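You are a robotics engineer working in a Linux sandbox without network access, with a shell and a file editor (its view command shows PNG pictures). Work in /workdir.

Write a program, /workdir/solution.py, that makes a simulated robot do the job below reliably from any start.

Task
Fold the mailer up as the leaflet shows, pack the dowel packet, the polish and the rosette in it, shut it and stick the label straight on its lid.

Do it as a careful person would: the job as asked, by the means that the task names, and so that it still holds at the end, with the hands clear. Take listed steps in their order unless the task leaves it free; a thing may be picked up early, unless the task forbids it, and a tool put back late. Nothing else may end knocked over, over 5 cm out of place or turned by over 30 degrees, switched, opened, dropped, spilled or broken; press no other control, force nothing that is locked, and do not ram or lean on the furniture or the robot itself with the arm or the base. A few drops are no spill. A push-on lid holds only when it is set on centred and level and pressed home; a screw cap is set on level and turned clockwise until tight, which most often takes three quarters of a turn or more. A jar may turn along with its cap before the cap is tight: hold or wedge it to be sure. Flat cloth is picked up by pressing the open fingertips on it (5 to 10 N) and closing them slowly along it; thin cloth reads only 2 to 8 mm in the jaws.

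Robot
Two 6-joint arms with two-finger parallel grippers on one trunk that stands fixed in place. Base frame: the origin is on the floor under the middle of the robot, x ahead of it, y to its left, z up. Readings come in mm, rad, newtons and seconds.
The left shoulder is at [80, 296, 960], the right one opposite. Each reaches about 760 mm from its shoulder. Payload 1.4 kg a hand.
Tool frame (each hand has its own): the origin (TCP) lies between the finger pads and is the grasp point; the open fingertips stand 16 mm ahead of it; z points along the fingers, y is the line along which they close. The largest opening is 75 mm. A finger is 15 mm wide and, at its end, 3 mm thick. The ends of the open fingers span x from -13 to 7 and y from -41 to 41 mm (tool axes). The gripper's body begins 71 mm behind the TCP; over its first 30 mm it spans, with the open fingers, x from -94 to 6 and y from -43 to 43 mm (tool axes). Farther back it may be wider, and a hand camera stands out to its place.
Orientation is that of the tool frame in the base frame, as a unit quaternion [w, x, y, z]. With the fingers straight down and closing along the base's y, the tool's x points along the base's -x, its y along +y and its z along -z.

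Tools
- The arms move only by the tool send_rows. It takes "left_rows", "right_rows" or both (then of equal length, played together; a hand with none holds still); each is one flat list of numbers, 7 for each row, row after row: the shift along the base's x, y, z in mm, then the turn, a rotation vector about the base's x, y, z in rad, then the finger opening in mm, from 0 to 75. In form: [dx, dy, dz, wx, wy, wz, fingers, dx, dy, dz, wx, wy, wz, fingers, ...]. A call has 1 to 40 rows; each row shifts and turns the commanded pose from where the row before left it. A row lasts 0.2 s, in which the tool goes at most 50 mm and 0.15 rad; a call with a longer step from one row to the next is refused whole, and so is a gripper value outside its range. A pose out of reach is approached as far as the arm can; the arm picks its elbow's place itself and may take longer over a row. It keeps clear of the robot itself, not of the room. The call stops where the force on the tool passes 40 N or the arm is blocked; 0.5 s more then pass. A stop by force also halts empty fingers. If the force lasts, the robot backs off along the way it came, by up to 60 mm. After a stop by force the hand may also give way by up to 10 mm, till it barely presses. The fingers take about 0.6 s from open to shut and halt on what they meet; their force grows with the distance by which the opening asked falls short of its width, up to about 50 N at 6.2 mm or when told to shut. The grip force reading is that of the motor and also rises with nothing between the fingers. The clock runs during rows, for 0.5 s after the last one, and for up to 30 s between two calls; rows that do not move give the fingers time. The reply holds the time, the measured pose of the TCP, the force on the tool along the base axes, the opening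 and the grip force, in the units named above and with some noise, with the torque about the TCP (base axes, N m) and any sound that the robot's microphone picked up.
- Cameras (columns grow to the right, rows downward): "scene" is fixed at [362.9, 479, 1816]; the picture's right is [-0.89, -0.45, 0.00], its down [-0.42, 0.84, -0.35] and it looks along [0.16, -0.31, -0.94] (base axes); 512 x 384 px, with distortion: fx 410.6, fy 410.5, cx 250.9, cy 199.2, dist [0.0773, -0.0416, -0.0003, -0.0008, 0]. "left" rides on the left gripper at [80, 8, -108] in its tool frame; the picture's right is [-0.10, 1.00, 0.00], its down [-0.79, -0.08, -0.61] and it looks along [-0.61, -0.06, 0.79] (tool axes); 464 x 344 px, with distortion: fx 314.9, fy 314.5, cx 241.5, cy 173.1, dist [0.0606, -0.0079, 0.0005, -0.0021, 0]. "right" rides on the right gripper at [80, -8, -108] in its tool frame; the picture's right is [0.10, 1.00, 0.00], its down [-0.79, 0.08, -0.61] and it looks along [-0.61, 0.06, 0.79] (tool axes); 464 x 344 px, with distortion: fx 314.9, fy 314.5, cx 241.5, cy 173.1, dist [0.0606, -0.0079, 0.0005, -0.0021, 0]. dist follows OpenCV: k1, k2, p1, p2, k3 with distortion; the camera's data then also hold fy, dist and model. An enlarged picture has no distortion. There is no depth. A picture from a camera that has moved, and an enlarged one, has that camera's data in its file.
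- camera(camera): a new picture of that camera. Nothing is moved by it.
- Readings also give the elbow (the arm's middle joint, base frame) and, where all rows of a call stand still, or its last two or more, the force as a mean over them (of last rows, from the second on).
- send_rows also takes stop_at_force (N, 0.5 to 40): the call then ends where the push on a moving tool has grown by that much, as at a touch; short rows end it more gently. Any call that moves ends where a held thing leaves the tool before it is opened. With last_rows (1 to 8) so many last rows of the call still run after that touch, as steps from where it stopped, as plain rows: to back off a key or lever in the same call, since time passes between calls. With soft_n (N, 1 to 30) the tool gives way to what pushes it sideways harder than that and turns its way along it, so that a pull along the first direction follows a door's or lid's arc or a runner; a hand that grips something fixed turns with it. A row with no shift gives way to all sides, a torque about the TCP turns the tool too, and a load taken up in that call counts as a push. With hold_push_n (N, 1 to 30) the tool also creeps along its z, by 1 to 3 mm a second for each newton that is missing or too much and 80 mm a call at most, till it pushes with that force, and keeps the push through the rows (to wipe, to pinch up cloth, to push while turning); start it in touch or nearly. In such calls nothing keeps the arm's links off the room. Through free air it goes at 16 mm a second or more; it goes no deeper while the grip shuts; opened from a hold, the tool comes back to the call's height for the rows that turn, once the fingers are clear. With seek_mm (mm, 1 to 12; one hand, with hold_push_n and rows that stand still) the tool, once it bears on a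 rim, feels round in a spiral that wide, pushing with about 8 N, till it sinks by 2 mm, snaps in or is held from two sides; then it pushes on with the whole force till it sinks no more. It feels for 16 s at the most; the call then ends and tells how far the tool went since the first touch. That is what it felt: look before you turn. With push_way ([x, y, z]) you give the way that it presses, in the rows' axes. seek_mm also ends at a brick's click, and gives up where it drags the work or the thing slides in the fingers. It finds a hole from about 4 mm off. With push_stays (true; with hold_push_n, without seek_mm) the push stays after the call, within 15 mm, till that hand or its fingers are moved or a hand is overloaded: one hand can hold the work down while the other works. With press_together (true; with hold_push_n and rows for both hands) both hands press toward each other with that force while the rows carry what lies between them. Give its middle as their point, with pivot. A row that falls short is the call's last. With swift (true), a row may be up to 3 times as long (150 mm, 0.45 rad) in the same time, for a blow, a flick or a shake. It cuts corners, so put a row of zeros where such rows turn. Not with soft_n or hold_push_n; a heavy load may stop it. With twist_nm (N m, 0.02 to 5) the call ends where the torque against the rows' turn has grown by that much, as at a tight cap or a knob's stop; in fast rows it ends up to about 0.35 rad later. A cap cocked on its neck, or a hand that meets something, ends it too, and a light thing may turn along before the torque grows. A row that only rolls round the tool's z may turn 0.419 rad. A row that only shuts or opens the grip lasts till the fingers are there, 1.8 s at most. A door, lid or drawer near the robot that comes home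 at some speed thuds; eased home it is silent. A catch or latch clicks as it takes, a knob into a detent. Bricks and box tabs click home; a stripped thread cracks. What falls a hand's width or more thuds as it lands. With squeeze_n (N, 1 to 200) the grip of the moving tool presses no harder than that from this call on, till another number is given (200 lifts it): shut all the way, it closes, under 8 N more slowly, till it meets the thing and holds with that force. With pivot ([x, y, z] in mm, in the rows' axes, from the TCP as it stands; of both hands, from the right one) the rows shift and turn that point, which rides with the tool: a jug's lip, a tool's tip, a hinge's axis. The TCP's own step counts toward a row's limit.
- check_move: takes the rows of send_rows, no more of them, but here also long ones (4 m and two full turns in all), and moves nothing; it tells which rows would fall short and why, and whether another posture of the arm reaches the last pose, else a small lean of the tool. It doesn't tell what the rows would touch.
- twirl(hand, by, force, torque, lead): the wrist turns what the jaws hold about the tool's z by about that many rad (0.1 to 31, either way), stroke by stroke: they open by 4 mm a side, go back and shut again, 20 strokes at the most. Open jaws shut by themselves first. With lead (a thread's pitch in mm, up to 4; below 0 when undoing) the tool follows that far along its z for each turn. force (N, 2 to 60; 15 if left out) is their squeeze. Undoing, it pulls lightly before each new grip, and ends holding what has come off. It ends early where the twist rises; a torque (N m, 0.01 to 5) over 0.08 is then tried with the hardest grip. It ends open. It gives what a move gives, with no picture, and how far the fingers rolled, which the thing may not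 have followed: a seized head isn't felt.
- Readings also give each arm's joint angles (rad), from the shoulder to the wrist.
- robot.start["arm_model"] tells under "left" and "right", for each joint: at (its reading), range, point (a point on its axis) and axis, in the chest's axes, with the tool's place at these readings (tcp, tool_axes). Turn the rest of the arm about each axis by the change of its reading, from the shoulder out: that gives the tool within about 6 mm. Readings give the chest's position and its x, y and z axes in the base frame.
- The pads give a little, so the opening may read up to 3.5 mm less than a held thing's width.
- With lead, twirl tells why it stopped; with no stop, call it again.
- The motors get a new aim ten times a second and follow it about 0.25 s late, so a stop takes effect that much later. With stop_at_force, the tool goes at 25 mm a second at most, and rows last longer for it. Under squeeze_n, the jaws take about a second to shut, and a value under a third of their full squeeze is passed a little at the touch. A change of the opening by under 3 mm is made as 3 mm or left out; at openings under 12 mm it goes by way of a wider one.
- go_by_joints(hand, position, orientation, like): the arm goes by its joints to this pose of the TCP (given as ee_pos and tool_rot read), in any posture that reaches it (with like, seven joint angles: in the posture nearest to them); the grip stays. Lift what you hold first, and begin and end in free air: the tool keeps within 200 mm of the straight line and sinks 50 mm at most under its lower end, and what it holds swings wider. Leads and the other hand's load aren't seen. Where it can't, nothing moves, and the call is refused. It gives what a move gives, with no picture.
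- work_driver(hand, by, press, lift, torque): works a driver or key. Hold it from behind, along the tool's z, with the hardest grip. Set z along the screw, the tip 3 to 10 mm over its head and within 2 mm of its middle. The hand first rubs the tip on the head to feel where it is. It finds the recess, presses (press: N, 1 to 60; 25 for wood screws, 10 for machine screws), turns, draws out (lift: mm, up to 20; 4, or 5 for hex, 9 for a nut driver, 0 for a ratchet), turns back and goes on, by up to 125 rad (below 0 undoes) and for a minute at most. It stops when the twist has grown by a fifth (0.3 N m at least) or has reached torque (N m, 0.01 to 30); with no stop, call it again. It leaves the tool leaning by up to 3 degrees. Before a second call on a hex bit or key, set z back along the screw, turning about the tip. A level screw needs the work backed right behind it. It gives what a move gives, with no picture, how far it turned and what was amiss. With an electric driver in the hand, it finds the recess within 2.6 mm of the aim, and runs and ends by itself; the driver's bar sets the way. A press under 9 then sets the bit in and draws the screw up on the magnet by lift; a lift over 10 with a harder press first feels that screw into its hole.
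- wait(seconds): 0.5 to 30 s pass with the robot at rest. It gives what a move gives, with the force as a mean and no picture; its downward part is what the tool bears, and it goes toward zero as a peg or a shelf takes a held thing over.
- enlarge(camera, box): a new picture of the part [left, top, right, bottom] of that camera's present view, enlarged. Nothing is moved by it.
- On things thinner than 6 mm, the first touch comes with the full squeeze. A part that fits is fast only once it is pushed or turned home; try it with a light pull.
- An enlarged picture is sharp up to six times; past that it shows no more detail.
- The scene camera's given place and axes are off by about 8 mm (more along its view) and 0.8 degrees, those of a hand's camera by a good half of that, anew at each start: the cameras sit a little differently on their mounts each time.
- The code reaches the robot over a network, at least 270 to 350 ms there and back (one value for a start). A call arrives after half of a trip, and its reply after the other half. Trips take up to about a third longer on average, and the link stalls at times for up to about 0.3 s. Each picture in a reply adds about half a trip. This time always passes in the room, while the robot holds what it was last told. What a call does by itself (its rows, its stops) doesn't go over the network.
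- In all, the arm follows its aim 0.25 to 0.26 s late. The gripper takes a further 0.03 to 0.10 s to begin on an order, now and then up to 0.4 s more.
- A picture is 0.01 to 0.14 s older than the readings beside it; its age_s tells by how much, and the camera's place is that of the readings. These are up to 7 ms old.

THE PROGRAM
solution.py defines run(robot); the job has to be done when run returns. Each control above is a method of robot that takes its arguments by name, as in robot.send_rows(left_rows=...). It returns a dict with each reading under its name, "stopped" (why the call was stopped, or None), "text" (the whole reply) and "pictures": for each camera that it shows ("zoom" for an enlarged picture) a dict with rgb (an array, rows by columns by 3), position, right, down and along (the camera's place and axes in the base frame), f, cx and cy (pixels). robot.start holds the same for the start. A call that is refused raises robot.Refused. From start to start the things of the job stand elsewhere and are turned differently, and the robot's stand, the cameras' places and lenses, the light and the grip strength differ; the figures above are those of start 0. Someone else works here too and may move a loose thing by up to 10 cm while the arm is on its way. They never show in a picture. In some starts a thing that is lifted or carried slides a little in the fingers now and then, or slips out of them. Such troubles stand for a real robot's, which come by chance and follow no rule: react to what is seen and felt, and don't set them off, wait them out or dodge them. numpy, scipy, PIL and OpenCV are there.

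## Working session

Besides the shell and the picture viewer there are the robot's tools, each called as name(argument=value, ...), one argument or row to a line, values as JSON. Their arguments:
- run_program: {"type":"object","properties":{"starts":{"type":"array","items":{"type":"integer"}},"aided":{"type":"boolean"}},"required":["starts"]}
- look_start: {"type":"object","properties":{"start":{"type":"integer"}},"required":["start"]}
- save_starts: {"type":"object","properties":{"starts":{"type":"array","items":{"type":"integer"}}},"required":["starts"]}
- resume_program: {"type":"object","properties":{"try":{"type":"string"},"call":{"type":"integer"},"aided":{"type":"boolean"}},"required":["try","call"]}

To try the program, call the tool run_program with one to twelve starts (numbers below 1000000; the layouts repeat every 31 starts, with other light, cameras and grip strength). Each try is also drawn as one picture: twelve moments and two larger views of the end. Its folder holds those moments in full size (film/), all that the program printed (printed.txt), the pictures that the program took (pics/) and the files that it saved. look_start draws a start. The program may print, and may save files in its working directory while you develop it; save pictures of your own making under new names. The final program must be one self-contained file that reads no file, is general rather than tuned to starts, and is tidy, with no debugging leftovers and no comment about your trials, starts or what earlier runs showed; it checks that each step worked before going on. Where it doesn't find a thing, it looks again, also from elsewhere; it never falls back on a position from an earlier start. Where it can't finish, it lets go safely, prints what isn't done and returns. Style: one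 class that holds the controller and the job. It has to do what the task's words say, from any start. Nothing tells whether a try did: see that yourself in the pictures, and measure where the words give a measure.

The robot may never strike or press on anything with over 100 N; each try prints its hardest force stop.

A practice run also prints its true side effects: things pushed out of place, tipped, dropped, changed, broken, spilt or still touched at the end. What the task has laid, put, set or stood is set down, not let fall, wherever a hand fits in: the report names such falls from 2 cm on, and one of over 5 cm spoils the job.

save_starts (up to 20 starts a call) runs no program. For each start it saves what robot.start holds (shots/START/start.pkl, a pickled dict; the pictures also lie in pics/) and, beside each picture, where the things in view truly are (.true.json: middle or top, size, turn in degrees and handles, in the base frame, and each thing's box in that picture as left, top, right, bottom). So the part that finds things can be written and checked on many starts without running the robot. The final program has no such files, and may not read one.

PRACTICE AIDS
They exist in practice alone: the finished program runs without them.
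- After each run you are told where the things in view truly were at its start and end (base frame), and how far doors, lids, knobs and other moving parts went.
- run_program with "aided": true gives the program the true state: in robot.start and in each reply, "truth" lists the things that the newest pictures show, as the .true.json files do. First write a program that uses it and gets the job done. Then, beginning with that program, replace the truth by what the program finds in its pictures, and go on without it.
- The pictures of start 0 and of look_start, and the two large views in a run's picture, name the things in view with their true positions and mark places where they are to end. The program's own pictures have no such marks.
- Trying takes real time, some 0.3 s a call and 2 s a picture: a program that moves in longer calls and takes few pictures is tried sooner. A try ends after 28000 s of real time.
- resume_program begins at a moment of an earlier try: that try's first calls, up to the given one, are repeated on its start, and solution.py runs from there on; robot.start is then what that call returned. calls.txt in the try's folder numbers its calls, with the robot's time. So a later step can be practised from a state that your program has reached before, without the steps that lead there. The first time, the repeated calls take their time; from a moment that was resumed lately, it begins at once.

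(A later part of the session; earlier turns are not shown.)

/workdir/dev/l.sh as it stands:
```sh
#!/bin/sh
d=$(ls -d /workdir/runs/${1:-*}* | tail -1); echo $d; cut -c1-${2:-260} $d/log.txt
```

```bash
cd /workdir/dev; cat src/40_find.py; cat f.sh; cat mont.py
```

```text
    # ---------------------------------------------------------------- finding things

    def tints(self, pic):
        """How much lighter, redder and yellower than the table each pixel is."""
        tone = np.log(cv2.GaussianBlur(pic["rgb"].astype(np.float32), (0, 0), 0.7) + 12)
        zone = GRID[::4, ::4]
        zone = zone[(np.abs(zone[..., 0] - max(self.edge, 330) - 170) < 160) & (np.abs(zone[..., 1] - 100) < 500)]
        uv = project(zone, pic)
        u, v = uv[(sample(pic["hidden"], uv, 1) == 0) & ((zone - pic["at"]) @ pic["R"][:, 2] > 50)].astype(int).T
        tones = tone[v, u] if len(u) > 20 else tone[pic["hidden"] == 0]
        r, g, b = np.moveaxis(tone - np.median(tones[tones.mean(1) <= np.percentile(tones.mean(1), 60)], 0), -1, 0)
        return (r + g + b) / 3, r - g, g - b

    def find_blank(self, pic, yaws=range(-180, 180, 4)):
        """The mailer's place, by its shape among all that is coloured like card."""
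        _, red, yellow = self.tints(pic)
        card = np.clip(np.minimum(red / 0.08, yellow / 0.12), 0, 1) - 0.5
        view = sample(card * (pic["hidden"] == 0), project(GRID, pic)).astype(np.float32)
        points, best = card_points(self.angles) - BALANCE, (-1, None)
        sight = (MIDDLE if self.place is None else box_frame(self.place)[1]) - pic["at"]
        for yaw in yaws:
            shape, turned = np.zeros((161, 161), np.uint8), points @ turn(Z, yaw).T
            shape[tuple(np.round(80 + (turned - np.outer(turned[:, 2], sight / sight[2]))[:, :2] / CELL).astype(int).T)] = 1
            shape = cv2.morphologyEx(shape, cv2.MORPH_CLOSE, disc(2))
            kernel = 2.5 * shape - 1.5 * cv2.dilate(shape, disc(5))
            scores = cv2.filter2D(view, -1, kernel / np.abs(kernel).sum(), borderType=cv2.BORDER_CONSTANT)
            if scores.max() > best[0]:
                middle = GRID.reshape(-1, 3)[scores.argmax()] - turn(Z, yaw) @ BALANCE
                best = scores.max(), vec(middle[0], middle[1], yaw)
        return best[1] if best[0] > 0.2 else None

    def card_mask(self, pic):
        M, origin = box_frame(self.place)
        mask = np.zeros(pic["hidden"].shape, np.uint8)
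        for name, (R, t) in panel_frames(self.angles).items():
            points = (PANELS[name]["rim"] @ R.T + t) @ M.T + origin
            points = points[(points - pic["at"]) @ pic["R"][:, 2] > 30]
            if len(points) > 2:
                cv2.fillConvexPoly(mask, hull(project(points, pic)).astype(np.int32), 1)
        return cv2.dilate(mask, disc(int(8 * pic["f"] / np.linalg.norm(origin - pic["at"])) + 1))

    def find_table(self, pic):
        """The table's front edge and its right end: the first long straight steps out from the blank."""
        light, red, yellow = self.tints(pic)
        plain = (np.hypot(red, yellow) < 0.2) & (pic["hidden"] == 0) & (self.card_mask(pic) == 0)
        view = sample(np.where(plain, light, np.nan), project(GRID, pic), np.nan)

        def first_step(rows, start):
            steps = np.ma.masked_invalid(rows[:-3] - rows[3:])
            sizes = np.where(steps.count(1) > 15, np.ma.median(np.abs(steps), 1).filled(0), 0)[:start]
            found = np.flatnonzero(sizes > 0.12)
            low = max(found[-1] - 5, 0) if len(found) else 0
            return low + np.argmax(sizes[low:low + 6]) + 1.5

        M, origin = box_frame(self.place)
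        row, column = ((origin + M @ BALANCE - GRID[0, 0])[:2] / CELL).astype(int)
        front = first_step(view[:, 110:320], row)
        end = first_step(view[int(front) + 5:int(front) + 130].T, column - 60)
        self.edge, self.end = GRID[0, 0, :2] + CELL * vec(front, end)

    def find_label(self, pic, height=FEEDER[2]):
        """The label's middle and the heading of its free end, where the barcode is; None if it is not in view."""
        light, red, yellow = self.tints(pic)
        paper = (light > 0.55) & (np.hypot(red, yellow) < 0.2) & (pic["hidden"] == 0)
        best = (12, None)
        for contour in blobs(paper):
            points = hull(on_plane(hull(contour), pic, TABLE + height)[:, :2])
            middle, size, yaw = cv2.minAreaRect(points)
            misfit = np.linalg.norm(np.sort(size) - LABEL) + 50 * (1 - cv2.contourArea(points) / (np.prod(size) + 1))
            if misfit < best[0] and middle[0] > self.edge - 30:
                best = misfit, (vec(*middle, TABLE + height), yaw + 90 * (size[0] < size[1]))
        if best[1] is None:
            return None
        middle, yaw = best[1]
        strip = block(26 * X, (20, 36, 0))[:, :2]
        ends = [sample(light, project(np.c_[strip, 0 * strip[:, 0]] @ turn(Z, a).T + middle, pic)).mean()
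                for a in (yaw, yaw + 180)]
        return middle, wrap(yaw + 180 * np.argmin(ends))

    def held_label(self, hand, side):
        """How far the held label's far edge lies ahead and to the left of the fingertips, and how far it is turned."""
        tip = self.pose(hand)[0]
        axes = box_frame(self.place)[0] @ tool_axes(vec(0, side * cos(43), -sin(43)), -side * X)
        pic = self.zoom(tip + 30 * axes[:, 2], 330)
        light, red, yellow = self.tints(pic)
        for contour in blobs((light > 0.55) & (np.hypot(red, yellow) < 0.2)):
            sights, eye = rays(contour * 1.0, pic) @ axes, (pic["at"] - tip) @ axes
            _, left, ahead = (eye - sights * eye[0] / sights[:, :1]).T
            far = ahead > ahead.max() - 12
            middle = (left[far].max() + left[far].min()) / 2
            if abs(np.ptp(left[far]) - LABEL[0]) < 5 and abs(middle) < 25 and abs(ahead.max() - OVERHANG) < 18:
                edge = far & (np.abs(left - middle) < 24)
                slope, reach = np.polyfit(left[edge] - middle, ahead[edge], 1)
                skew = np.degrees(np.arctan(slope))
                self.note("held label", reach, middle, skew, np.ptp(left[far]))
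                return *(turn(Z, skew) @ vec(reach, middle, 0))[:2], skew
        return OVERHANG, 0.0, 0.0

    def find_things(self, pic):
        """The things to pack that lie on the table in this picture, by their colours and outlines."""
        light, red, yellow = self.tints(pic)
        free = (pic["hidden"] == 0) & (self.card_mask(pic) == 0)
        found = {}
        for contour in blobs(((red + yellow > 0.16) | (light > 0.55)) & free):
            seen, inside = hull(contour), filled(light.shape, contour)
            middle = on_plane(np.argwhere(filled(light.shape, seen)).mean(0)[::-1], pic, TABLE + 9.5)
            coloured = inside & (red + yellow > 0.16)
            if not (self.edge < middle[0] < 850 and middle[1] > self.end and coloured.sum() > 0.3 * inside.sum()):
                continue
            hue = np.degrees(np.arctan2(yellow[coloured].mean(), red[coloured].mean()))
            white = (inside & (light > 0.8) & (red + yellow < 0.35)).sum() / inside.sum()
            name = "polish" if hue < 25 else "dowel packet" if hue > 66 or white > 0.15 else "rosette"
            for yaw in range(0, 180, 3) if THINGS[name][1] else [0]:
                points = block(middle, THINGS[name], yaw)
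                model = hull(project(points, pic))
                shared = cv2.intersectConvexConvex(seen, model)[0]
                match = shared / (cv2.contourArea(seen) + cv2.contourArea(model) - shared)
                if match > found.get(name, {}).get("match", 0.6):
                    found[name] = dict(match=match, middle=middle, yaw=yaw, points=points, hue=hue, white=white)
        return found

    def find_clutter(self, pic):
        """Points over all else that stands on the table; what is large may be as tall as its outline allows."""
        light, red, yellow = self.tints(pic)
        known = self.card_mask(pic) | pic["hidden"]
        for points in [thing["points"] for thing in self.things.values()] + [self.feeder] * (len(self.feeder) > 0):
            known |= cv2.dilate(filled(known.shape, hull(project(points, pic))).astype(np.uint8), disc(3))
        mask = (((np.hypot(red, yellow) > 0.15) | (light > 0.5)) & (known == 0)).astype(np.uint8)
        mask = cv2.morphologyEx(cv2.morphologyEx(mask, cv2.MORPH_CLOSE, disc(2)), cv2.MORPH_OPEN, disc(1))
        view = (sample(mask, project(GRID, pic)) > 0) & (GRID[..., 0] > self.edge + 12) & (GRID[..., 1] > self.end + 12)
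        points = [np.zeros((0, 3))]
        for contour in blobs(view):
            column = GRID[::3, ::3][cv2.dilate(filled(view.shape, contour).astype(np.uint8), disc(1))[::3, ::3] > 0]
            points += [column + 10 * Z, column + 25 * Z]
            for z in range(40, 400, 15) if len(column) > 80 else ():
                column = column[sample(cv2.dilate(mask, disc(3)), project(column + z * Z, pic), 1) > 0]
                points.append(column + z * Z)
        self.clutter = np.concatenate(points)
        self.map_room()

    def note_label(self, found):
        if found:
            middle, yaw = self.label = found
            self.feeder = np.r_[block(middle - 43 * turn(Z, yaw) @ X, FEEDER, yaw),
                                block(middle, (*LABEL[::-1], 0), yaw) + FEEDER[2] * Z]
            self.map_room()
#!/bin/sh
# compact log
sh /workdir/dev/l.sh "$1" ${2:-200} | sed 's/| in.*//; s/ rerr [0-9.]*//; s/ plan \[/ p[/; s/ extra \[/ x[/; s/  */ /g'
import sys,cv2,numpy as np,glob,os
# mont.py run pattern cols width
d=sorted(glob.glob('/workdir/runs/*'))[-1] if sys.argv[1]=='-' else glob.glob(f'/workdir/runs/{sys.argv[1]}*')[0]
fs=[f for p in sys.argv[2].split(',') for f in sorted(glob.glob(d+'/'+p+'.png'))];n=int(sys.argv[3]);w=int(sys.argv[4])
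ims=[]
for f in fs:
    i=cv2.resize(cv2.imread(f),(w,w*3//4),interpolation=cv2.INTER_AREA if w<464 else cv2.INTER_CUBIC)
    i=(255*(i/255.)**.75).astype(np.uint8)
    cv2.putText(i,os.path.basename(f)[:-4],(3,14),0,.5,(0,255,255),1);ims.append(i)
while len(ims)%n: ims.append(ims[0]*0)
cv2.imwrite('/workdir/pics/a.png',np.vstack([np.hstack(ims[i:i+n]) for i in range(0,len(ims),n)]))
print(d,len(fs))
```

```bash
cd /workdir/dev; cat src/10_head.py
```

```text
"""Fold a mailer from its flat blank, pack three things in it, shut it and label it.

Units are mm, N and degrees; joint angles are in rad. Poses are those of the true fingertips. The box's own frame
has its origin under the middle of the base, x to the right of the box, y toward the lid and z up.
"""
import re
from collections import Counter
from functools import partial
from itertools import product

import cv2
import numpy as np
from scipy.ndimage import distance_transform_edt, map_coordinates, uniform_filter1d
from scipy.optimize import least_squares
from scipy.sparse import csr_matrix
from scipy.sparse.csgraph import dijkstra
from scipy.spatial import cKDTree
from scipy.spatial.distance import cdist
from scipy.spatial.transform import Rotation

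TABLE = 740.0
CARD = 3.0
X, Y, Z = np.eye(3)
MIDDLE = np.array([450.0, 150.0, TABLE])

SIDES = {"left": -1, "right": 1}
OTHER = {"left": "right", "right": "left"}
JOINTS = [0, 1, 3, 4, 5, 6]
TIP = np.array([-1.0, 0.0, 16.0])
DOWN = np.diag([-1.0, 1.0, -1.0])
FRICTION = np.radians([0.36, 1.45, 0.95, 0.85, 0.9, 0.78])
# Spread of the commanded pose (shift, turn) and of the joints' friction: at first, and what each move adds.
DOUBT = np.r_[[3.0] * 3, [0.008] * 3, 0.25 * FRICTION]
DRIFT = np.r_[[0.25] * 3, [0.0004] * 3, 0.015 * FRICTION]
DEADBAND = np.radians([0.05, 0.05, 0.07, 0.1, 0.1, 0.3])
PLAY = np.radians([0.2, 0.08, 0.05, 0.06, 0.1, 0.09])
STIFFNESS = np.array([80e3, 80e3, 80e3, 11e3, 11e3, 11e3])
# Spread of an arm's errors: joint zeros, foot shift and tilt, camera shift and turn, sag, link lengths.
ARM_ERRORS = np.r_[0.015, 0.03, 0.03, 0.04, 0.04, 0.05, [10.0] * 3, 0.006, 0.012, 0.005, [4.5] * 3, [0.007] * 3,
                   0.002, 0.002, 0.01, [3.0] * 4]
ARM_USUAL = np.r_[np.zeros(10), -0.022, np.zeros(10), -5, 0, -2, -3]

# Balls that cover a hand, from the fingertips back: x, y, z from the tips, the finger they ride on, radius.
HAND = np.array([(x, s * y, z, s, r) for x, y, z, r in
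                 [(0, 1, -5, 6), (-1, 2, -17, 7), (-13, 2, -20, 7), (-4, 5, -38, 10), (-24, 5, -40, 10),
                  (-7, 9, -60, 13), (-30, 9, -60, 13), (-50, 9, -66, 13),
                  (-10, 12, -80, 15), (-44, 12, -80, 15), (-78, 12, -82, 15)] for s in (-1, 1)]
                + [(x, y, -101, 0, 17) for x in (-9, -44, -78) for y in (-40, -14, 14, 40)]
                + [(-44, 0, -140, 0, 36), (-44, 0, -182, 0, 38), (8, 0, -135, 0, 14), (35, 0, -133, 0, 13),
                   (58, 0, -130, 0, 13), (84, 0, -127, 0, 26)], float)
# Points along the four edges of a finger, from the tip of its pad.
FINGER = np.array([(x, y, -back) for back in np.arange(0, 56, 1.5)
                   for x in (7, -7 - 0.75 * back) for y in (0, np.interp(back, (0, 2, 28, 58), (1.5, 3, 7, 19)))])
# Balls along the links: link, part of its length, offset toward the wrist's motor, radius.
ARM = [(2, 1.0, 64, 44), (2, 0.5, 14, 44), (1, 1.0, 0, 46), (1, 0.8, 0, 42), (1, 0.6, 0, 46), (1, 0.4, 0, 52),
       (1, 0.2, 0, 54), (1, 0.0, 0, 56), (0, 0.6, 0, 60), (0, 0.25, 0, 60)]
RADII = np.r_[HAND[:, 4], [ball[3] for ball in ARM]]
UPPER_ARM = len(RADII) - 2
# How much nearer each ball may come to the card and the table while the fingers work on them.
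TOUCH = np.r_[[60] * 6, [16] * 16, np.zeros(len(RADII) - 22)]

# The blank's right half: parent, a point on the hinge, the way out from the hinge, outline.
HALF_BLANK = {
    "base": (None, (0, 0), (0, 1), [(0, -51.6), (93.2, -51.6), (93.2, 51.6), (0, 51.6)]),
    "front wall": ("base", (0, -51.6), (0, -1),
                   [(0, -93), (5.2, -94.4), (9.1, -98.2), (10.5, -103.8), (89.7, -103.8), (89.7, -51.6), (0, -51.6)]),
    "back wall": ("base", (0, 51.6), (0, 1), [(0, 51.6), (89.7, 51.6), (89.7, 104.6), (0, 104.6)]),
    "lid": ("back wall", (0, 104.6), (0, 1), [(0, 104.6), (81.5, 104.6), (81.5, 204), (0, 204)]),
    "tuck": ("lid", (0, 204), (0, 1),
             [(0, 204), (77, 204), (77, 229.5), (75.6, 237), (70.7, 245.3), (63, 250.2), (55, 251.7), (0, 251.7)]),
    "front ear": ("front wall", (89.7, -72), (1, 0),
                  [(89.7, -101.8), (111, -100.4), (135.5, -85.8), (135.5, -58.3), (131.5, -54), (89.7, -54)]),
    "back ear": ("back wall", (89.7, 72), (1, 0),
                 [(89.7, 54.7), (131.5, 54.7), (135.7, 58.5), (135.7, 86), (111, 100.6), (89.7, 102.3)]),
    "wing": ("lid", (81.5, 137), (1, 0), [(81.5, 107), (88.5, 108.3), (96.5, 112), (104.5, 118.5), (112, 127.5),
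                                          (125.4, 149.5), (125.4, 182.5), (81.5, 197.5)]),
    "outer wall": ("base", (93.2, 0), (1, 0),
                   [(93.2, -51.6), (100, -52.6), (146.2, -52.6), (146.2, 52.4), (100, 52.4), (93.2, 51.6)]),
    "wall top": ("outer wall", (146.2, 0), (1, 0), [(146.2, -48.8), (153.15, -48.4), (153.15, 48.4), (146.2, 48.8)]),
    "inner wall": ("wall top", (153.15, 0), (1, 0), [(153.15, -48.4), (202, -45.7), (202, -9), (204.4, -8),
                                                     (204.4, 8), (202, 9), (202, 45.7), (153.15, 48.4)]),
}
# For some panels: the last one in their row, the row's length, and how far out it is pushed once it stands upright.
ROWS = {"front wall": ("front wall", 52.2, 39), "back wall": ("tuck", 200.1, 80),
        "left outer wall": ("left inner wall", 108.8, 84), "right outer wall": ("right inner wall", 108.8, 84)}
SLOT = (83.6, 88.0, 10.7)
# A crease gives way at this moment for each mm of its length, and keeps a share of the angle beyond its give.
CREASE, KEEPS, GIVE = 0.75, 0.64, 14.0
CLAMP = 26.0
BALANCE = np.array([0.0, 52.0, 0.0])

# The things to pack: length, width (0 if round), height.
THINGS = {"dowel packet": (56, 36, 20), "polish": (45, 0, 18), "rosette": (42, 0, 18)}
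SPOTS = {"dowel packet": (0, -18), "polish": (39, 22), "rosette": (-39, 22)}
LABEL = (60.0, 80.0)
# Where the label's middle goes, and how far it stands out from the fingertips that hold it.
LABEL_SPOT = np.array([25.0, 2.0, 56.0])
OVERHANG = 66.0
FEEDER = (120.0, 118.0, 75.0)
# How an edge shows: against what is not card, against other card, or by the dashes of its cut flutes.
BARE, SHADE, FLUTES = range(3)
CELL = 4.0
GRID = np.stack(np.meshgrid(np.arange(120, 1000, CELL), np.arange(-680, 760, CELL), [TABLE], indexing="ij"), -1)[:, :, 0]


def vec(*a):
    return np.array(a, float)


def unit(v):
    return v / np.linalg.norm(v, axis=-1, keepdims=True)


def exp(v):
    return cv2.Rodrigues(np.asarray(v, float))[0]


def log(R):
    w = 0.5 * vec(R[2, 1] - R[1, 2], R[0, 2] - R[2, 0], R[1, 0] - R[0, 1])
    s, c = np.linalg.norm(w), 0.5 * (np.trace(R) - 1)
    if s < 1e-4:
        return w if c > 0 else cv2.Rodrigues(R)[0].ravel()
    return w * np.arctan2(s, c) / s


def turn(axis, degrees):
    return exp(np.asarray(axis) * np.radians(degrees))


def cos(degrees):
    return np.cos(np.radians(degrees))


def sin(degrees):
    return np.sin(np.radians(degrees))


def heading(v):
    return np.degrees(np.arctan2(v[1], v[0]))


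def wrap(degrees, period=360):
    return (degrees + period / 2) % period - period / 2


def cross(a, b):
    return np.stack([a[..., 1] * b[..., 2] - a[..., 2] * b[..., 1], a[..., 2] * b[..., 0] - a[..., 0] * b[..., 2],
                     a[..., 0] * b[..., 1] - a[..., 1] * b[..., 0]], -1)


def dot(a, b):
    return (a * b).sum(-1)


def tool_axes(along, across):
    """Axes of a hand whose fingers point one way and close as nearly as they can along another."""
    z = unit(np.asarray(along, float))
    y = unit(across - z * (z @ across))
    return np.array([cross(y, z), y, z]).T


def pusher(push, tilt, lean, flip):
    """Axes of a hand that closes along a level way; its tips tilt ahead along that way and lean to its left."""
    tilted = turn(cross(Z, push), -tilt)
    return tool_axes(tilted @ turn(push, lean) @ -Z, flip * tilted @ push)


def grip_pose(foot, heading, lean):
    """Where the fingertips are, and the hand's axes, when it grips a thing that stands at a place."""
    R = turn(Z, heading) @ pusher(X, 0, lean, -1)
    return foot + 13 * Z + 6 * R[:, 2], R


def leaning(rng, most, count):
    """Random axes of a hand that points down or leans by up to so much."""
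    angles = rng.uniform((0, 0, -180), (360, most, 180), (count, 3))
    return Rotation.from_euler("ZYZ", angles, degrees=True).as_matrix() @ DOWN


def reaching(foot, tips):
    """Axes of a hand that leans out from its arm's foot as suits the reach to these places."""
    out = (tips - foot)[..., :2]
    tilt = np.interp(np.linalg.norm(out, axis=-1), (250, 450, 680), (0, -22, -52))
    return Rotation.from_euler("ZY", np.stack([heading(out.T), tilt], -1), degrees=True).as_matrix() @ DOWN


def levers(tcp, R, points, axes):
    """How far the hand's weight hangs out from the shoulder, the elbow and the wrist."""
    return cross(tcp + R @ vec(-40, 0, -120) - points[1:4], axes[1:4])[:, 2]


def line(a, b, step):
    """Postures along the straight way from one to another."""
    n = int(np.abs((b - a) * [1.3, 1.3, 1.1, 0.8, 0.8, 0.6]).max() / step) + 1
    return a + (b - a) * (np.arange(n)[:, None] + 1) / n


def camera_axes(pic):
    u, _, vt = np.linalg.svd(np.array([pic["right"], pic["down"], pic["along"]], float).T)
    return u @ vt


def pixel(d, pic):
    """Pixels of points given in the camera's own axes."""
    z = np.maximum(d[..., 2], 1.0)
    x, y = d[..., 0] / z, d[..., 1] / z
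    k = pic.get("dist", np.zeros(5))
    r2 = np.minimum(x * x + y * y, 2.0)
    m = 1 + k[0] * r2 + k[1] * r2 * r2
    return np.stack([pic["f"] * (x * m + 2 * k[2] * x * y + k[3] * (r2 + 2 * x * x)) + pic["cx"],
                     pic.get("fy", pic["f"]) * (y * m + k[2] * (r2 + 2 * y * y) + 2 * k[3] * x * y) + pic["cy"]], -1)


def project(points, pic):
    return pixel((points - pic["at"]) @ pic["R"], pic)


def rays(uv, pic):
    """Unit rays through pixels, in the base frame."""
    d = np.zeros(np.shape(uv)[:-1] + (3,)) + Z
    for _ in range(4):
        d[..., :2] += (uv - pixel(d, pic)) / pic["f"]
    return unit(d) @ pic["R"].T


def sample(image, uv, outside=0.0):
    return map_coordinates(image, np.moveaxis(uv[..., ::-1], -1, 0), order=1, cval=outside)


def on_plane(uv, pic, z):
    """Where the rays through pixels meet a level plane."""
    d = rays(np.asarray(uv, float), pic)
    return pic["at"] + d * ((z - pic["at"][2]) / np.minimum(d[..., 2], -1e-3))[..., None]


def blobs(mask):
    """Outlines of the separate parts of a mask."""
    found = cv2.findContours(mask.astype(np.uint8), cv2.RETR_EXTERNAL, cv2.CHAIN_APPROX_NONE)[0]
    return [contour[:, 0] for contour in found if len(contour) > 12]


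def filled(shape, polygon):
    return cv2.fillPoly(np.zeros(shape, np.uint8), [np.round(polygon).astype(np.int32)], 1) > 0


def hull(points):
    return cv2.convexHull(np.asarray(points, np.float32))[:, 0]


def block(middle, size, yaw=0.0):
    """Points through a box, or a disc if it has no width, that stands at a place on the table."""
    length, width, height = size
    if width:
        plan = np.array(list(product(*(np.linspace(-a / 2, a / 2, int(a / 10) + 2) for a in (length, width)))))
    else:
        plan = np.array([(r * cos(a), r * sin(a)) for r in (length / 5, length / 2) for a in range(0, 360, 20)])
    points = [np.c_[plan, np.full(len(plan), z)] for z in np.linspace(0, height, int(height / 12) + 2)]
    return np.concatenate(points) @ turn(Z, yaw).T + vec(middle[0], middle[1], TABLE)


def disc(radius):
    return cv2.getStructuringElement(cv2.MORPH_ELLIPSE, (2 * radius + 1,) * 2)


def blank_panels():
    """Each panel's hinge, its map (4 pixels a mm), and points over its face and along its rim."""
    panels = {}
    for part, (parent, hinge, way, outline) in HALF_BLANK.items():
        outline = np.array(outline, float)
        if way[0] == 0:
            layouts = [(part, parent, 1, np.r_[outline, outline[::-1] * [-1, 1]])]
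        else:
            layouts = [(f"{side} {part}", parent if parent in panels else f"{side} {parent}", s, outline[::s] * [s, 1])
                       for side, s in SIDES.items()]
        for name, mother, s, polygon in layouts:
            polygon = polygon[(polygon[:, 0] != 0) | (part == "front wall") & (polygon[:, 1] < -60)]
            loops = [polygon] + [vec((a, -SLOT[2]), (a, SLOT[2]), (b, SLOT[2]), (b, -SLOT[2]))
                                 for a, b in (SLOT[:2], (-SLOT[1], -SLOT[0])) if part == "base"]
            rim, normals = [], []
            for loop in loops:
                for a, b in zip(loop, np.roll(loop, -1, 0)):
                    length = np.linalg.norm(b - a)
                    count = int((length - 1) / 4)
                    for u in (np.arange(count) + 0.5) / max(count, 1):
                        rim.append([*(a + (b - a) * (1.5 + u * (length - 3)) / length), CARD / 2])
                        normals.append([(b - a)[1] / length, (a - b)[0] / length, 0])
            corner = polygon.min(0) - 1
            image = np.zeros((4 * (np.ptp(polygon, axis=0) + 2)).astype(int)[::-1], np.uint8)
            cv2.fillPoly(image, [np.round(4 * (loop - corner)).astype(np.int32) for loop in loops], 1)
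            face = np.argwhere(image[14::28, 14::28])[:, ::-1] * 7 + 3.5 + corner
            out = vec(s * way[0], way[1], 0)
            panels[name] = dict(parent=mother, hinge=vec(s * hinge[0], hinge[1], CARD / 2), out=out, axis=cross(out, Z),
                                corner=corner, map=image, rim=np.array(rim), normals=np.array(normals),
                                points=np.r_[rim, np.c_[face, np.full(len(face), CARD / 2)]],
                                chain=[name] + (panels[mother]["chain"] if mother else []))
            reach = (polygon - panels[name]["hinge"][:2]) @ out[:2]
            panels[name]["moment"] = CREASE * np.ptp(polygon[reach < 1] @ cross(out, Z)[:2])
    return panels


def over(name, points):
    """Which points, given in the flat blank's frame, lie over or under a panel."""
    panel = PANELS[name]
    size = np.array(panel["map"].shape[::-1])
    u, v = np.clip(4 * (points[:, :2] - panel["corner"]) + 0.5, 0, size - 1).astype(int).T
    return panel["map"][v, u] > 0


PANELS = blank_panels()
NAMES = list(PANELS)
# All points along the panels' rims: their panels, their ways out, and which lie on a cut, not on a crease.
RIM, OUTWARD = (np.concatenate([PANELS[name][key] for name in NAMES]) for key in ("rim", "normals"))
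OWNER = np.repeat(np.arange(len(NAMES)), [len(PANELS[name]["rim"]) for name in NAMES])
CUT = ~np.any([over(name, RIM + 0.7 * OUTWARD) for name in NAMES], 0)
# The panel of each of the card's points.
SOURCE = np.repeat(np.arange(len(NAMES)), [len(PANELS[name]["points"]) for name in NAMES])
# For each crease, the panels that it carries.
RIDES = {name: np.array([name in PANELS[other]["chain"] for other in NAMES]) for name in NAMES}


def panel_frames(angles):
    """For each panel, the turn and shift that take it from the flat blank to its folded place."""
    frames = {"base": (np.eye(3), np.zeros(3))}
    for name in NAMES[1:]:
        panel = PANELS[name]
        R, t = frames[panel["parent"]]
        folded = R @ turn(panel["axis"], angles[name])
        frames[name] = folded, t + (R - folded) @ panel["hinge"]
    return frames


def card_points(angles):
    return np.concatenate([PANELS[name]["points"] @ R.T + t for name, (R, t) in panel_frames(angles).items()])


def placed(angles, name, point):
    """Where a point of a panel, given in the flat blank's frame, has got to."""
    R, t = panel_frames(angles)[name]
    return R @ point + t


def touching(angles, name, point, R, lead):
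    """Where a pad's tip is when its finger touches a panel's face near a point on it, and the way that it pushes.

    The finger is the one on the side of the tool's y given by lead; with lead 0 the fingers are shut."""
    (axes, shift), face = panel_frames(angles)[name], -1 if point[2] else 1
    finger = np.concatenate([FINGER * [1, side, 1] for side in ([lead] if lead else [1, -1])]) @ R.T @ axes
    depth = (face * finger[over(name, finger + point), 2]).max(initial=0)
    return axes @ (point - face * depth * Z) + shift, face * axes[:, 2]


def sole(R, opening=0.0):
    """How far the fingers' lowest corner lies below the middle of their tips, for one or many sets of axes."""
    return -(np.concatenate([FINGER * [1, s, 1] + s * opening / 2 * Y for s in (1, -1)]) @ R[..., 2, :].T).min(0)


def span(rest):
    """How far a crease that rests at an angle bends on before it gives way."""
    return max(rest, 0) * (1 / KEEPS - 1) + GIVE


def spring(name, rest, angle):
    """The moment with which a crease resists at an angle."""
    return PANELS[name]["moment"] * np.clip((angle - rest) / span(rest), 0.02, 1)


def sprung(angle):
    """The angle to which a crease springs back from this one."""
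    return KEEPS * (angle - GIVE)


def bowed(angles, names, point, push):
    """The angles of the creases between a push on a point and the crease that it works on."""
    panels = {name: PANELS[name] for name in names}
    return {name: angles[name] + span(angles[name]) * min(push * (point - p["hinge"]) @ p["out"] / p["moment"], 1)
            for name, p in panels.items()}


def needed_press(holds, tips, forces):
    """How hard each of some points must be held down, for the mailer neither to slide nor to tip under these pushes."""
    twist = np.abs(cross(tips - holds[:, None], forces)[..., 2]) / np.where(np.abs(holds[:, :1]) < 93.2, 90, 45)
    press = (forces[:, 2] + (np.linalg.norm(forces[:, :2], axis=1) + twist) / 0.55).max(1)
    for way, edge in ((X, 93.2), (-X, 93.2), (Y, 51.6), (-Y, 51.6)):
        tipping = (forces[:, 2] * (edge - tips @ way) + forces @ way * tips[:, 2]).max()
        lever = edge - holds @ way
        hinged = tipping + forces[:, 2].max() * 60 * (lever < -53) - 65
        press = np.maximum(press, np.where(lever > 0, (tipping - 50) / np.maximum(lever, 1), hinged))
    return press


def side_wall(side, outer, bend):
    """A side wall's three angles, from the first and the sum of the other two."""
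    top = np.interp(bend, (0, 75, 180), (0, 72, 86))
    return {f"{side} outer wall": outer, f"{side} wall top": top, f"{side} inner wall": bend - top}


def bend_of(angles, side):
    return angles[f"{side} wall top"] + angles[f"{side} inner wall"]


def row_and_ears(side):
    return [f"{side} {part}" for part in ("outer wall", "back ear", "front ear")]


def locked(angles, side):
    return angles[f"{side} outer wall"] > 80 and bend_of(angles, side) > 160


def stop(tip, R, opening=0.0, folds=None, force=0 * Z):
    """A pose on a hand's way in the box's frame, with the folds that have changed by then and the push it takes."""
    return dict(tip=tip, R=R, opening=opening, folds=folds or {}, force=force)


def shifted(way, shift):
    return [{**s, "tip": s["tip"] + shift} for s in way]


def fold(name, lay_out, action, *outcomes):
    """A step of the folding: its name, what lays out its work, its action, and the angles that should or may come of it."""
    return name, lay_out, action, outcomes


def cast(origin, directions, frames):
    """The panel that each ray meets first (-1 for none), and how far off."""
    first, distance = np.full(len(directions), -1), np.full(len(directions), 1e5)
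    for name, (R, t) in frames.items():
        o, d = (origin - t) @ R, directions @ R
        far = ((CARD if o[2] > CARD / 2 else 0) - o[2]) / np.where(d[:, 2] == 0, 1e-9, d[:, 2])
        hit = over(name, o + far[:, None] * d) & (far > 0) & (far < distance)
        first[hit], distance[hit] = NAMES.index(name), far[hit]
    return first, distance


def box_frame(place):
    return turn(Z, place[2]), vec(place[0], place[1], TABLE)


class Failure(Exception):
    """A step that could not be done."""
```

```bash
cd /workdir/dev; cat src/50_plan.py
```

```text
    # ---------------------------------------------------------------- planning

    def lay_out(self, angles, creases, script, choices, *holds):
        """All ways to work on some creases, one for each (drawback, settings), and all holds for the other hand.

        Ways in which the fingers come near card that these creases do not carry count as worse."""
        ways = [script(*settings) for _, *settings in choices]
        cards = [card_points({**angles, **s["folds"]}) for s in ways[0]]
        work = {key: np.array([[s[key] for s in way] for way in ways], float) for key in ("tip", "R", "opening", "force")}
        gap, carried = np.full(len(ways), 7.0), np.any([RIDES[name] for name in creases], 0)[SOURCE]
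        for i, card in enumerate(cards):
            card = cKDTree(card[~carried & (card[:, 2] > 2 * CARD)])
            for s in (1, -1):
                finger = FINGER * [1, s, 1] + work["opening"][:, i, None, None] * s * Y / 2
                finger = work["tip"][:, i, None] + finger @ work["R"][:, i].transpose(0, 2, 1)
                gap = np.minimum(gap, card.query(finger, distance_upper_bound=7)[0].min(1))
        return dict(work, settings=choices, ways=ways, cards=[cKDTree(card) for card in cards], hands=list(SIDES), gap=gap,
                    cost=[choice[0] for choice in choices] + (7 - gap) ** 2, holds=holds and self.clear_of(holds, cards))

    @staticmethod
    def presses(areas, count=12000):
        """Ways to press on one of some areas, each given by its x and y limits and its drawback; and their level."""
        rng = np.random.default_rng(1)
        opening = rng.choice((0.0, 36.0, 62.0), count)
        angles = rng.uniform((0, -58, -180), (360, 58, 180), (count, 3))
        angles[opening > 0, 2] = 0
        Rs = Rotation.from_euler("ZYZ", angles, degrees=True).as_matrix() @ DOWN
        area, half = np.array(areas, float)[rng.integers(len(areas), size=count)], np.abs(Rs[:, :2, 1].T * opening / 2).T
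        low, high = np.sort(area[:, :4].reshape(-1, 2, 2)).transpose(2, 0, 1) + [half, -half]
        tips = np.c_[low + rng.random((count, 2)) * (high - low), CARD + sole(Rs)]
        holds = dict(tip=np.stack([tips, tips + 10 * Z - 35 * Rs[..., 2]], 1), R=np.stack([Rs, Rs], 1),
                     opening=np.c_[opening, opening], cost=np.abs(angles[:, 1]) / 15 + area[:, 4] + 2 * (opening == 0))
        return {key: value[(high >= low).all(1)] for key, value in holds.items()}, 9

    @staticmethod
    def clamps(sides=(), front=False, lid=None):
        """Ways to hold finished walls, or a lid with this frame by an edge, between the jaws; and their level."""
        if lid:
            found = [(lid[0] @ vec(s * 66, y, CARD / 2) + lid[1], -85 * R[:, 2], R, abs(slope - 35) / 10 + (165 - y) / 10)
                     for s, y, slope, flip in product((1, -1), (145, 155, 165), range(15, 60, 10), (1, -1))
                     for R in [lid[0] @ tool_axes(vec(-s * cos(slope), -sin(slope), 0), flip * Z)]]
        else:
            spots = [(vec(SIDES[side] * 89.7, y, 40), X) for side, y in product(sides, (-28, -12))]
            spots += [(vec(x, -51.6, 40), Y) for x in (-50, -28, 28, 50) if front]
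            found = [(tip, 25 * (Z - R[:, 2]), R, abs(lean) / 20) for (tip, across), lean, flip in
                     product(spots, range(-50, 51, 10), (1, -1)) for R in [pusher(across, 0, lean, flip)]]
        tips, backs, Rs, costs = (np.array(part) for part in zip(*found))
        return dict(tip=np.stack([tips, tips + backs], 1), R=np.stack([Rs, Rs], 1), opening=np.full((len(tips), 2), CLAMP),
                    cost=costs), 300 if lid else 60

    @staticmethod
    def clear_of(kinds, cards):
        """Those of some kinds of holds that keep clear of the card as it moves, and of all of it above their level."""
        swept, clear = cKDTree(np.unique(np.concatenate(cards).round(), axis=0)), []
        moving = [card[np.abs(card - cards[0]).max(1) > 1] for card in cards]
        for holds, level in kinds:
            local = HAND[:, :3] + np.multiply.outer(holds["opening"][:, 0] / 2, HAND[:, 3])[..., None] * Y
            balls = holds["tip"][:, :, None] + (local @ holds["R"][:, 0].transpose(0, 2, 1))[:, None]
            gap = swept.query(balls, distance_upper_bound=80)[0] - CARD / 2 + TOUCH[:len(HAND)] - HAND[:, 4]
            avoided = cKDTree(np.concatenate(moving + [cards[0][cards[0][:, 2] > level]]))
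            fingers = avoided.query(balls[:, :, :22], distance_upper_bound=40)[0] - HAND[:22, 4]
            k = np.flatnonzero((gap.min((1, 2)) > 4) & (fingers.min((1, 2)) > 5))[:700]
            clear.append({key: value[k] for key, value in holds.items()})
        return dict({key: np.concatenate([holds[key] for holds in clear]) for key in clear[0]}, cards=[swept, swept])

    def rate(self, hand, options, place):
        """The options that this hand can do at a place: their numbers, their room to spare and the arm's balls."""
        M, origin = box_frame(place)
        q, slack = self.solve(hand, origin + options["tip"] @ M.T, M @ options["R"])
        k = np.flatnonzero(slack.min(1) > 0.07)
        balls = self.balls(hand, q[k], options["opening"][k])
        spare = 80 * slack[k].min(1)
        for i, card in enumerate(options["cards"]):
            spare = np.minimum(spare, self.gaps(balls[:, i], card, place, touch=TOUCH).min(1))
        return k[spare > 3], spare[spare > 3], balls[spare > 3]

    def choose(self, work, place):
        """The best hand, way and hold for a piece of work at a place, or None."""
        holds, best, (M, origin) = work["holds"], dict(score=-np.inf), box_frame(place)
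        for hand in work["hands"]:
            k, spare, balls = self.rate(hand, work, place)
            if len(k) and holds:
                j, free, others = self.rate(OTHER[hand], holds, place)
                free = np.minimum(free, origin[0] + holds["tip"][j, 0] @ M[0] - self.edge - 5)
                if not len(j):
                    continue
                first = np.argsort(holds["cost"][j] - np.minimum(free, 15))[:300]
                j, free, others = j[first], free[first], others[first]
            merits = np.minimum(spare, 15) - work["cost"][k]
            for i in np.argsort(-merits)[:12]:
                plan = dict(settings=work["settings"][k[i]], hand=hand, way=work["ways"][k[i]], score=merits[i])
                if merits[i] <= best["score"]:
                    break
                if not holds:
                    best = plan
                    continue
                path, radii = balls[i].reshape(-1, 3), np.tile(RADII, len(balls[i]))
                apart = (cdist(others[:, 0].reshape(-1, 3), path) - radii).min(1).reshape(len(j), -1)
                apart = np.minimum((apart - RADII).min(1) - 6, free)
                pressed = holds["opening"][j, 0] != CLAMP
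                press = pressed * needed_press(holds["tip"][j, 0], work["tip"][k[i]], work["force"][k[i]])
                scores = merits[i] + np.minimum(apart, 15) - 15 - holds["cost"][j] - np.maximum(press - 9, 0)
                scores[(apart < 3) | (press > 24)] = -np.inf
                for n in np.argsort(-scores)[:8]:
                    if scores[n] <= best["score"]:
                        break
                    hold = [stop(tip, holds["R"][j[n], 0], holds["opening"][j[n], 0]) for tip in holds["tip"][j[n]]]
                    force = pressed[n] * np.clip(1.7 * press[n], 15, 22)
                    sunk = self.sunk(OTHER[hand], origin + M @ hold[0]["tip"], M @ hold[0]["R"], force)
                    if ((np.minimum(self.clearance(sunk), (cdist(sunk, path) - radii).min(1)) - RADII)[22:UPPER_ARM] > 0).all():
                        best = dict(plan, hold=hold, press=force, score=scores[n])
        return best if "way" in best else None

    def sunk(self, hand, tip, R, force):
        """The balls of an arm as it is commanded in order to press down: the robot keeps these clear of itself."""
        q = self.solve(hand, tip, R)[0]
        return self.balls(hand, q - force * self.true_pose(hand, q)[2][2] / STIFFNESS, 0.0)

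    def handles(self):
        """Grips by which the mailer can be slid: a press on it, the fingers spread in the notch, or the front wall."""
        angle = self.angles["front wall"]
        if self.angles["lid"] + self.angles["back wall"] > 165:
            return [stop(vec(0, 0, LABEL_SPOT[2] + 3), None)]
        if angle < 14:
            notches = [stop(vec(0, -105, 4), pusher(X, 0, lean, flip), 18) for lean, flip in product((-2, -12), (1, -1))]
            return [stop(vec(0, y, CARD + 3), None) for y in (0, -75)] + notches * (angle < 5)
        if angle < 60:
            notch = PANELS["front wall"]["hinge"] + turn(X, -angle) @ vec(0, -46.5, 0)
            return [stop(notch + R @ vec(-7, 0, 8), R, 17) for roll, pitch in product((0, -16, 16), (-18, 0, 18))
                    for R in [turn(Y, roll) @ turn(X, pitch) @ tool_axes(-Z, X)]]
        return [stop(vec(x, -51.6, 36), turn(Y, lean) @ pusher(Y, 0, 0, flip), 24) for flip in SIDES.values()
                for x, lean in ((-30, 0), (30, 25), (-30, -25))]

    def handle_pose(self, hand, grip, Ms, origins):
        tips = origins + Ms @ grip["tip"]
        return tips, reaching(self.chain[hand]["foot"], tips) if grip["R"] is None else Ms @ grip["R"]

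    def routes(self):
        """All places to which the mailer can be slid, what that costs, and a function that gives the legs there."""
        axes = [self.place[i] + step * np.arange(np.floor((low - self.place[i]) / step), (high - self.place[i]) / step + 1)
                for i, (low, high, step) in enumerate([(self.edge - 20, 580, 15), (-130, 440, 15)])]
        axes.append(self.place[2] + 7.5 * np.arange(48))
        cells = np.stack(np.meshgrid(*axes, indexing="ij"), -1)
        shape, cells = cells.shape[:3], cells.reshape(-1, 3)
        start = np.abs(cells - self.place).sum(1).argmin()
        Ms, origins = Rotation.from_euler("z", cells[:, 2:], degrees=True).as_matrix(), cells * [1, 1, 0] + TABLE * Z

        card = card_points(self.angles)
        balance = Ms[:, 0] @ card.mean(0) + origins[:, 0] - self.edge
        clearance = np.minimum(balance - 20, 30)
        rim = np.concatenate([PANELS[name]["rim"] @ R.T + t for name, (R, t) in panel_frames(self.angles).items()])
        for point in rim[np.unique(np.round(rim / 20), axis=0, return_index=True)[1]]:
            points = Ms @ point + origins
            clearance = np.minimum(clearance, self.clearance(points) - 3)
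        valid = np.flatnonzero(clearance >= min(10, clearance[start] - 2))

        tree, edges = cKDTree(card), []
        modes = [(hand, grip) for hand, grip in product(SIDES, self.handles()) if hand not in self.carried and (
            grip["R"] is None or (tree.query(grip["tip"] + HAND[22:, :3] @ grip["R"].T)[0] > HAND[22:, 4] + 6).all())]
        size, number = len(cells), np.arange(len(cells)).reshape(shape)
        for m, (hand, grip) in enumerate(modes, 1):
            tips, Rs = self.handle_pose(hand, grip, Ms[valid], origins[valid])
            q, slack = self.solve(hand, tips, Rs)
            slack = np.minimum(slack, self.solve(hand, tips - 45 * Rs[..., 2], Rs)[1])
            k = (slack > 0.08) & ((grip["R"] is not None) | (cells[valid, 2] == cells[start, 2]))
            k &= (grip["R"] is not None) | (origins[valid, 0] + Ms[valid, 0] @ grip["tip"] > self.edge + 15)
            balls = self.balls(hand, q[k], grip["opening"])
            wrist = (balls[:, len(HAND):][:, :3] - origins[valid[k], None]) @ Ms[valid[k]]
            k[k] = (self.gaps(balls, touch=TOUCH).min(1) > 5) & (tree.query(wrist, distance_upper_bound=52)[0] > 52).all(1)
            usable = np.zeros(size, bool)
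            usable[valid[k]] = True
            here = valid[k]
            edges += [(here, here + m * size, np.full(len(here), 300.0 + m)), (here + m * size, here, np.ones(len(here)))]
            for step in product((-1, 0, 1), repeat=3):
                there = np.roll(number, step, (0, 1, 2)).ravel()[here]
                ok = usable[there] & (np.abs(cells[there] - cells[here])[:, :2].max(1) < 16) & any(step)
                weight = np.linalg.norm(np.multiply(step, (15, 15, 20))) * (1 + (30 - clearance[there[ok]]) / 10)
                edges.append((here[ok] + m * size, there[ok] + m * size, weight))
        a, b, weight = (np.concatenate(part) for part in zip(*edges))
        cost, previous = dijkstra(csr_matrix((weight, (a, b)), ((len(modes) + 1) * size,) * 2), indices=start,
                                  return_predecessors=True)
        k = np.flatnonzero(np.isfinite(cost[:size]) & (clearance > 14) & (balance > 50))

        def first_leg(i):
            nodes = [k[i]]
            if k[i] == start:
                return None
            while nodes[0] != start:
                nodes.insert(0, previous[nodes[0]])
            nodes = np.array(nodes[1:])
            end = np.flatnonzero(nodes < size)[0]
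            path = cells[nodes[:end] % size]
            path[:, 2] = np.unwrap(path[:, 2], period=360)
            return *modes[nodes[0] // size - 1], path

        return cells[k], cost[k] + 15 * (30 - clearance[k]), first_leg

    def best_place(self, works, places, costs):
        """The number of the place that suits the first piece of work and as many of the next as can be."""
        pool = self.rng.permutation(len(places))[:2500]
        Ms = Rotation.from_euler("z", places[pool, 2:], degrees=True).as_matrix()
        origins, ease, going = places[pool] * [1, 1, 0] + TABLE * Z, -costs[pool] / 1500, np.ones(len(pool), bool)
        for work in works:
            few, best = self.rng.permutation(len(work["ways"]))[:40], np.zeros(len(pool))
            tips, Rs = work["tip"][few, 1::3], work["R"][few, 1::3]
            for hand in work["hands"]:
                slack = self.solve(hand, origins[going, None, None] + np.einsum("pij,wsj->pwsi", Ms[going], tips),
                                   Ms[going, None, None] @ Rs)[1].min(2)
                best[going] = np.maximum(best[going], np.clip(slack - 0.05, 0, 0.2).sum(1))
            going &= best > 0
            ease += going * (2 + np.minimum(best, 2) / 2)
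        tried, best = [], (0, None)
        for i in pool[np.argsort(-ease)]:
            if len(tried) >= (40 if best[0] > 50 * len(works) else 120):
                break
            if any(np.abs(np.r_[places[i, :2] - p[:2], 3 * wrap(places[i, 2] - p[2])]).max() < 25 for p in tried):
                continue
            tried.append(places[i])
            total = -costs[i] / 150
            for n, work in enumerate(works):
                plan = total + 75 * (len(works) - n) > best[0] and self.choose(work, places[i])
                if not plan:
                    break
                total += 60 + plan["score"]
            if total > best[0]:
                best = total, i
        self.note("best", best[0], len(works), len(tried))
        return best[1]
```

```bash
cd /workdir/dev; sh f.sh 074 260 | sed 's/np.float64//g' | tail -48; ls ../runs/074*/ | tail -40
```

```text
[946] best 205.7 3 40
[946] target [425.4, 99.9, -110.5] ('left', 3, array([ 425.36231753, 99.93321434, -110.52005021]))
[948] refine left [-0.9, 1.4, 0.6] 57.6 140
[950] taken l tipM [-30.4, -50.2, 36.5] err [-0.4, 1.4, 0.5] F [1.8, -2.1, 0.9] g 2.5
[951] slid l tipM [-31.9, -50.2, 36.0] err [-1.9, 1.4, 0.0] F [-1.5, 2.1, 0.6] g 2.5
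[955] match 1 75.5 234.0 []
[955] seen [428.8, 101.1, -110.6] fw=88 bw=90 l=12 lfe=89 rfe=89 lbe=89 rbe=89 low=89 row=89 lwt=86 rwt=86 liw=92 riw=92 | true (([432.0, 103.0, 743.0], -110.0), ([428.0, 104.0, 741.0], -110.0)) 0.7
[955] MARK relocated t 2753.2
[956] from above dowel packet (array([ 424.8, -199.4, 749.5]), 102, 0.7817286189531377)
[958] from near dowel packet (array([ 421.3, -198.2, 749.5]), 114, 0.9121829749129046) {'name': 'dowel packet', 'centre': [427.0, -198.0, 750.0], 'size': [56.0, 36.0, 20.0], 'yaw': 113.0, 'tilt': 0, 'foot_top_z': [740.0, 760.0]}
[958] pack dowel packet ((14.75674897203275), ((0.24325102796725062), (4.581381552371958), (-14.799160229994065), (1.0599562239258085), (34.23028346421355), array([294, 30]), (-178.94004377
[960] before dowel packet [2.1, -1.0, 0.0]
[962] round it r tipM [279.8, 100.3, 8.3] err [-0.9, -0.2, 0.5] F [-0.2, 0.2, -0.2] g 74.7
[963] gripped r tipM [280.9, 100.3, 8.0] err [0.2, -0.2, 0.2] F [0.8, 0.6, 4.1] g 54.9
[966] refine right [-0.4, -3.5, -1.8] 206.3 312
[971] down r tipM [5.9, -11.5, 13.7] err [1.4, -0.1, -0.4] F [-0.2, -0.2, 0.5] g 54.9
[972] peek fw=89 row=89 rwt=81 riw=97 lfe=89 bw=89 low=89 lwt=88 liw=90 l=9 
[973] TEXT heard: crack
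[977] match 1 76.3 223.9 []
[977] seen [428.8, 101.2, -110.6] fw=88 bw=90 l=12 lfe=89 rfe=89 lbe=89 rbe=89 low=89 row=89 lwt=86 rwt=86 liw=92 riw=92 | true (([432.0, 103.0, 743.0], -110.0), ([428.0, 104.0, 741.0], -110.0)) 0.7
[977] MARK packed t 2821.6
[977] MARK STEP pack the dowel packet t 2821.6
[978] from above polish (array([ 318.9, -364. , 749.5]), 0, 0.9236300144059904)
[980] from near polish (array([ 317.3, -365.2, 749.5]), 0, 0.9426746140066058) {'name': 'polish', 'centre': [323.0, -365.0, 749.0], 'size': [45.0, 45.0, 18.0], 'yaw': -75.0, 'tilt': 0, 'foot_top_z': [740.0, 758.0]}
[980] pack polish ((0.8430790246377651), ((10.196989945477506), (37.2071941830821), (17.118238258691353), (-1.058191016476449), (48.422444529412), array([315, 55]), (-316.0581910164764)))
[982] before polish None
[984] from above polish (array([ 318.9, -364. , 749.5]), 0, 0.9236300144059904)
[986] from near polish (array([ 317.5, -364.7, 749.5]), 0, 0.9261393469236766) {'name': 'polish', 'centre': [323.0, -365.0, 749.0], 'size': [45.0, 45.0, 18.0], 'yaw': -75.0, 'tilt': 0, 'foot_top_z': [740.0, 758.0]}
[986] pack polish ((0.9357536404699172), ((10.104315329645354), (37.2071941830821), (17.118238258691353), (-1.058191016476449), (48.422444529412), array([315, 55]), (-316.0581910164764)))
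[989] before polish None
[992] from above polish (array([ 318.9, -364.2, 749.5]), 0, 0.9289373495232329)
[994] from near polish (array([ 317.1, -365.4, 749.5]), 0, 0.9430339685213754) {'name': 'polish', 'centre': [323.0, -365.0, 749.0], 'size': [45.0, 45.0, 18.0], 'yaw': -75.0, 'tilt': 0, 'foot_top_z': [740.0, 758.0]}
[994] pack polish ((0.7174391020806379), ((10.322629868034634), (37.2071941830821), (17.118238258691353), (-1.058191016476449), (48.422444529412), array([315, 55]), (-316.0581910164764)))
[994] Traceback (most recent call last):
 File "/workdir/dev/wrap.py", line 82, in go_on
 s.persist(step);s.mark('STEP '+name)
 ~~~~~~~~~^^^^^^
 File "/workdir/dev/job.py", line 2416, in persist
 if not step():
 ~~~~^^
 File "/workdir/dev/job.py", line 2336, in pack
 self.begin(f"pack the {name}")
 ~~~~~~~~~~^^^^^^^^^^^^^^^^^^^^
 File "/workdir/dev/wrap.py", line 87, in begin
 if s.tries[name]>getattr(s,'most',9): raise TimeoutError('tries '+name)
 ^^^^^^^^^^^^^^^^^^^^^^^^^^^^^^^^^
TimeoutError: tries pack the polish

p0946s.png
p0948l.pic
p0948l.png
p0955s.pic
p0955s.png
p0956s.pic
p0956s.png
p0958r.pic
p0958r.png
p0960r.pic
p0960r.png
p0966r.pic
p0966r.png
p0972s.pic
p0972s.png
p0977s.pic
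p0977s.png
p0978s.pic
p0978s.png
p0980r.pic
p0980r.png
p0982r.pic
p0982r.png
p0984s.pic
p0984s.png
p0986r.pic
p0986r.png
p0989r.pic
p0989r.png
p0992s.pic
p0992s.png
p0994r.pic
p0994r.png
pics
printed.txt
solution.py
st_939.pkl
st_941.pkl
st_955.pkl
st_977.pkl
```

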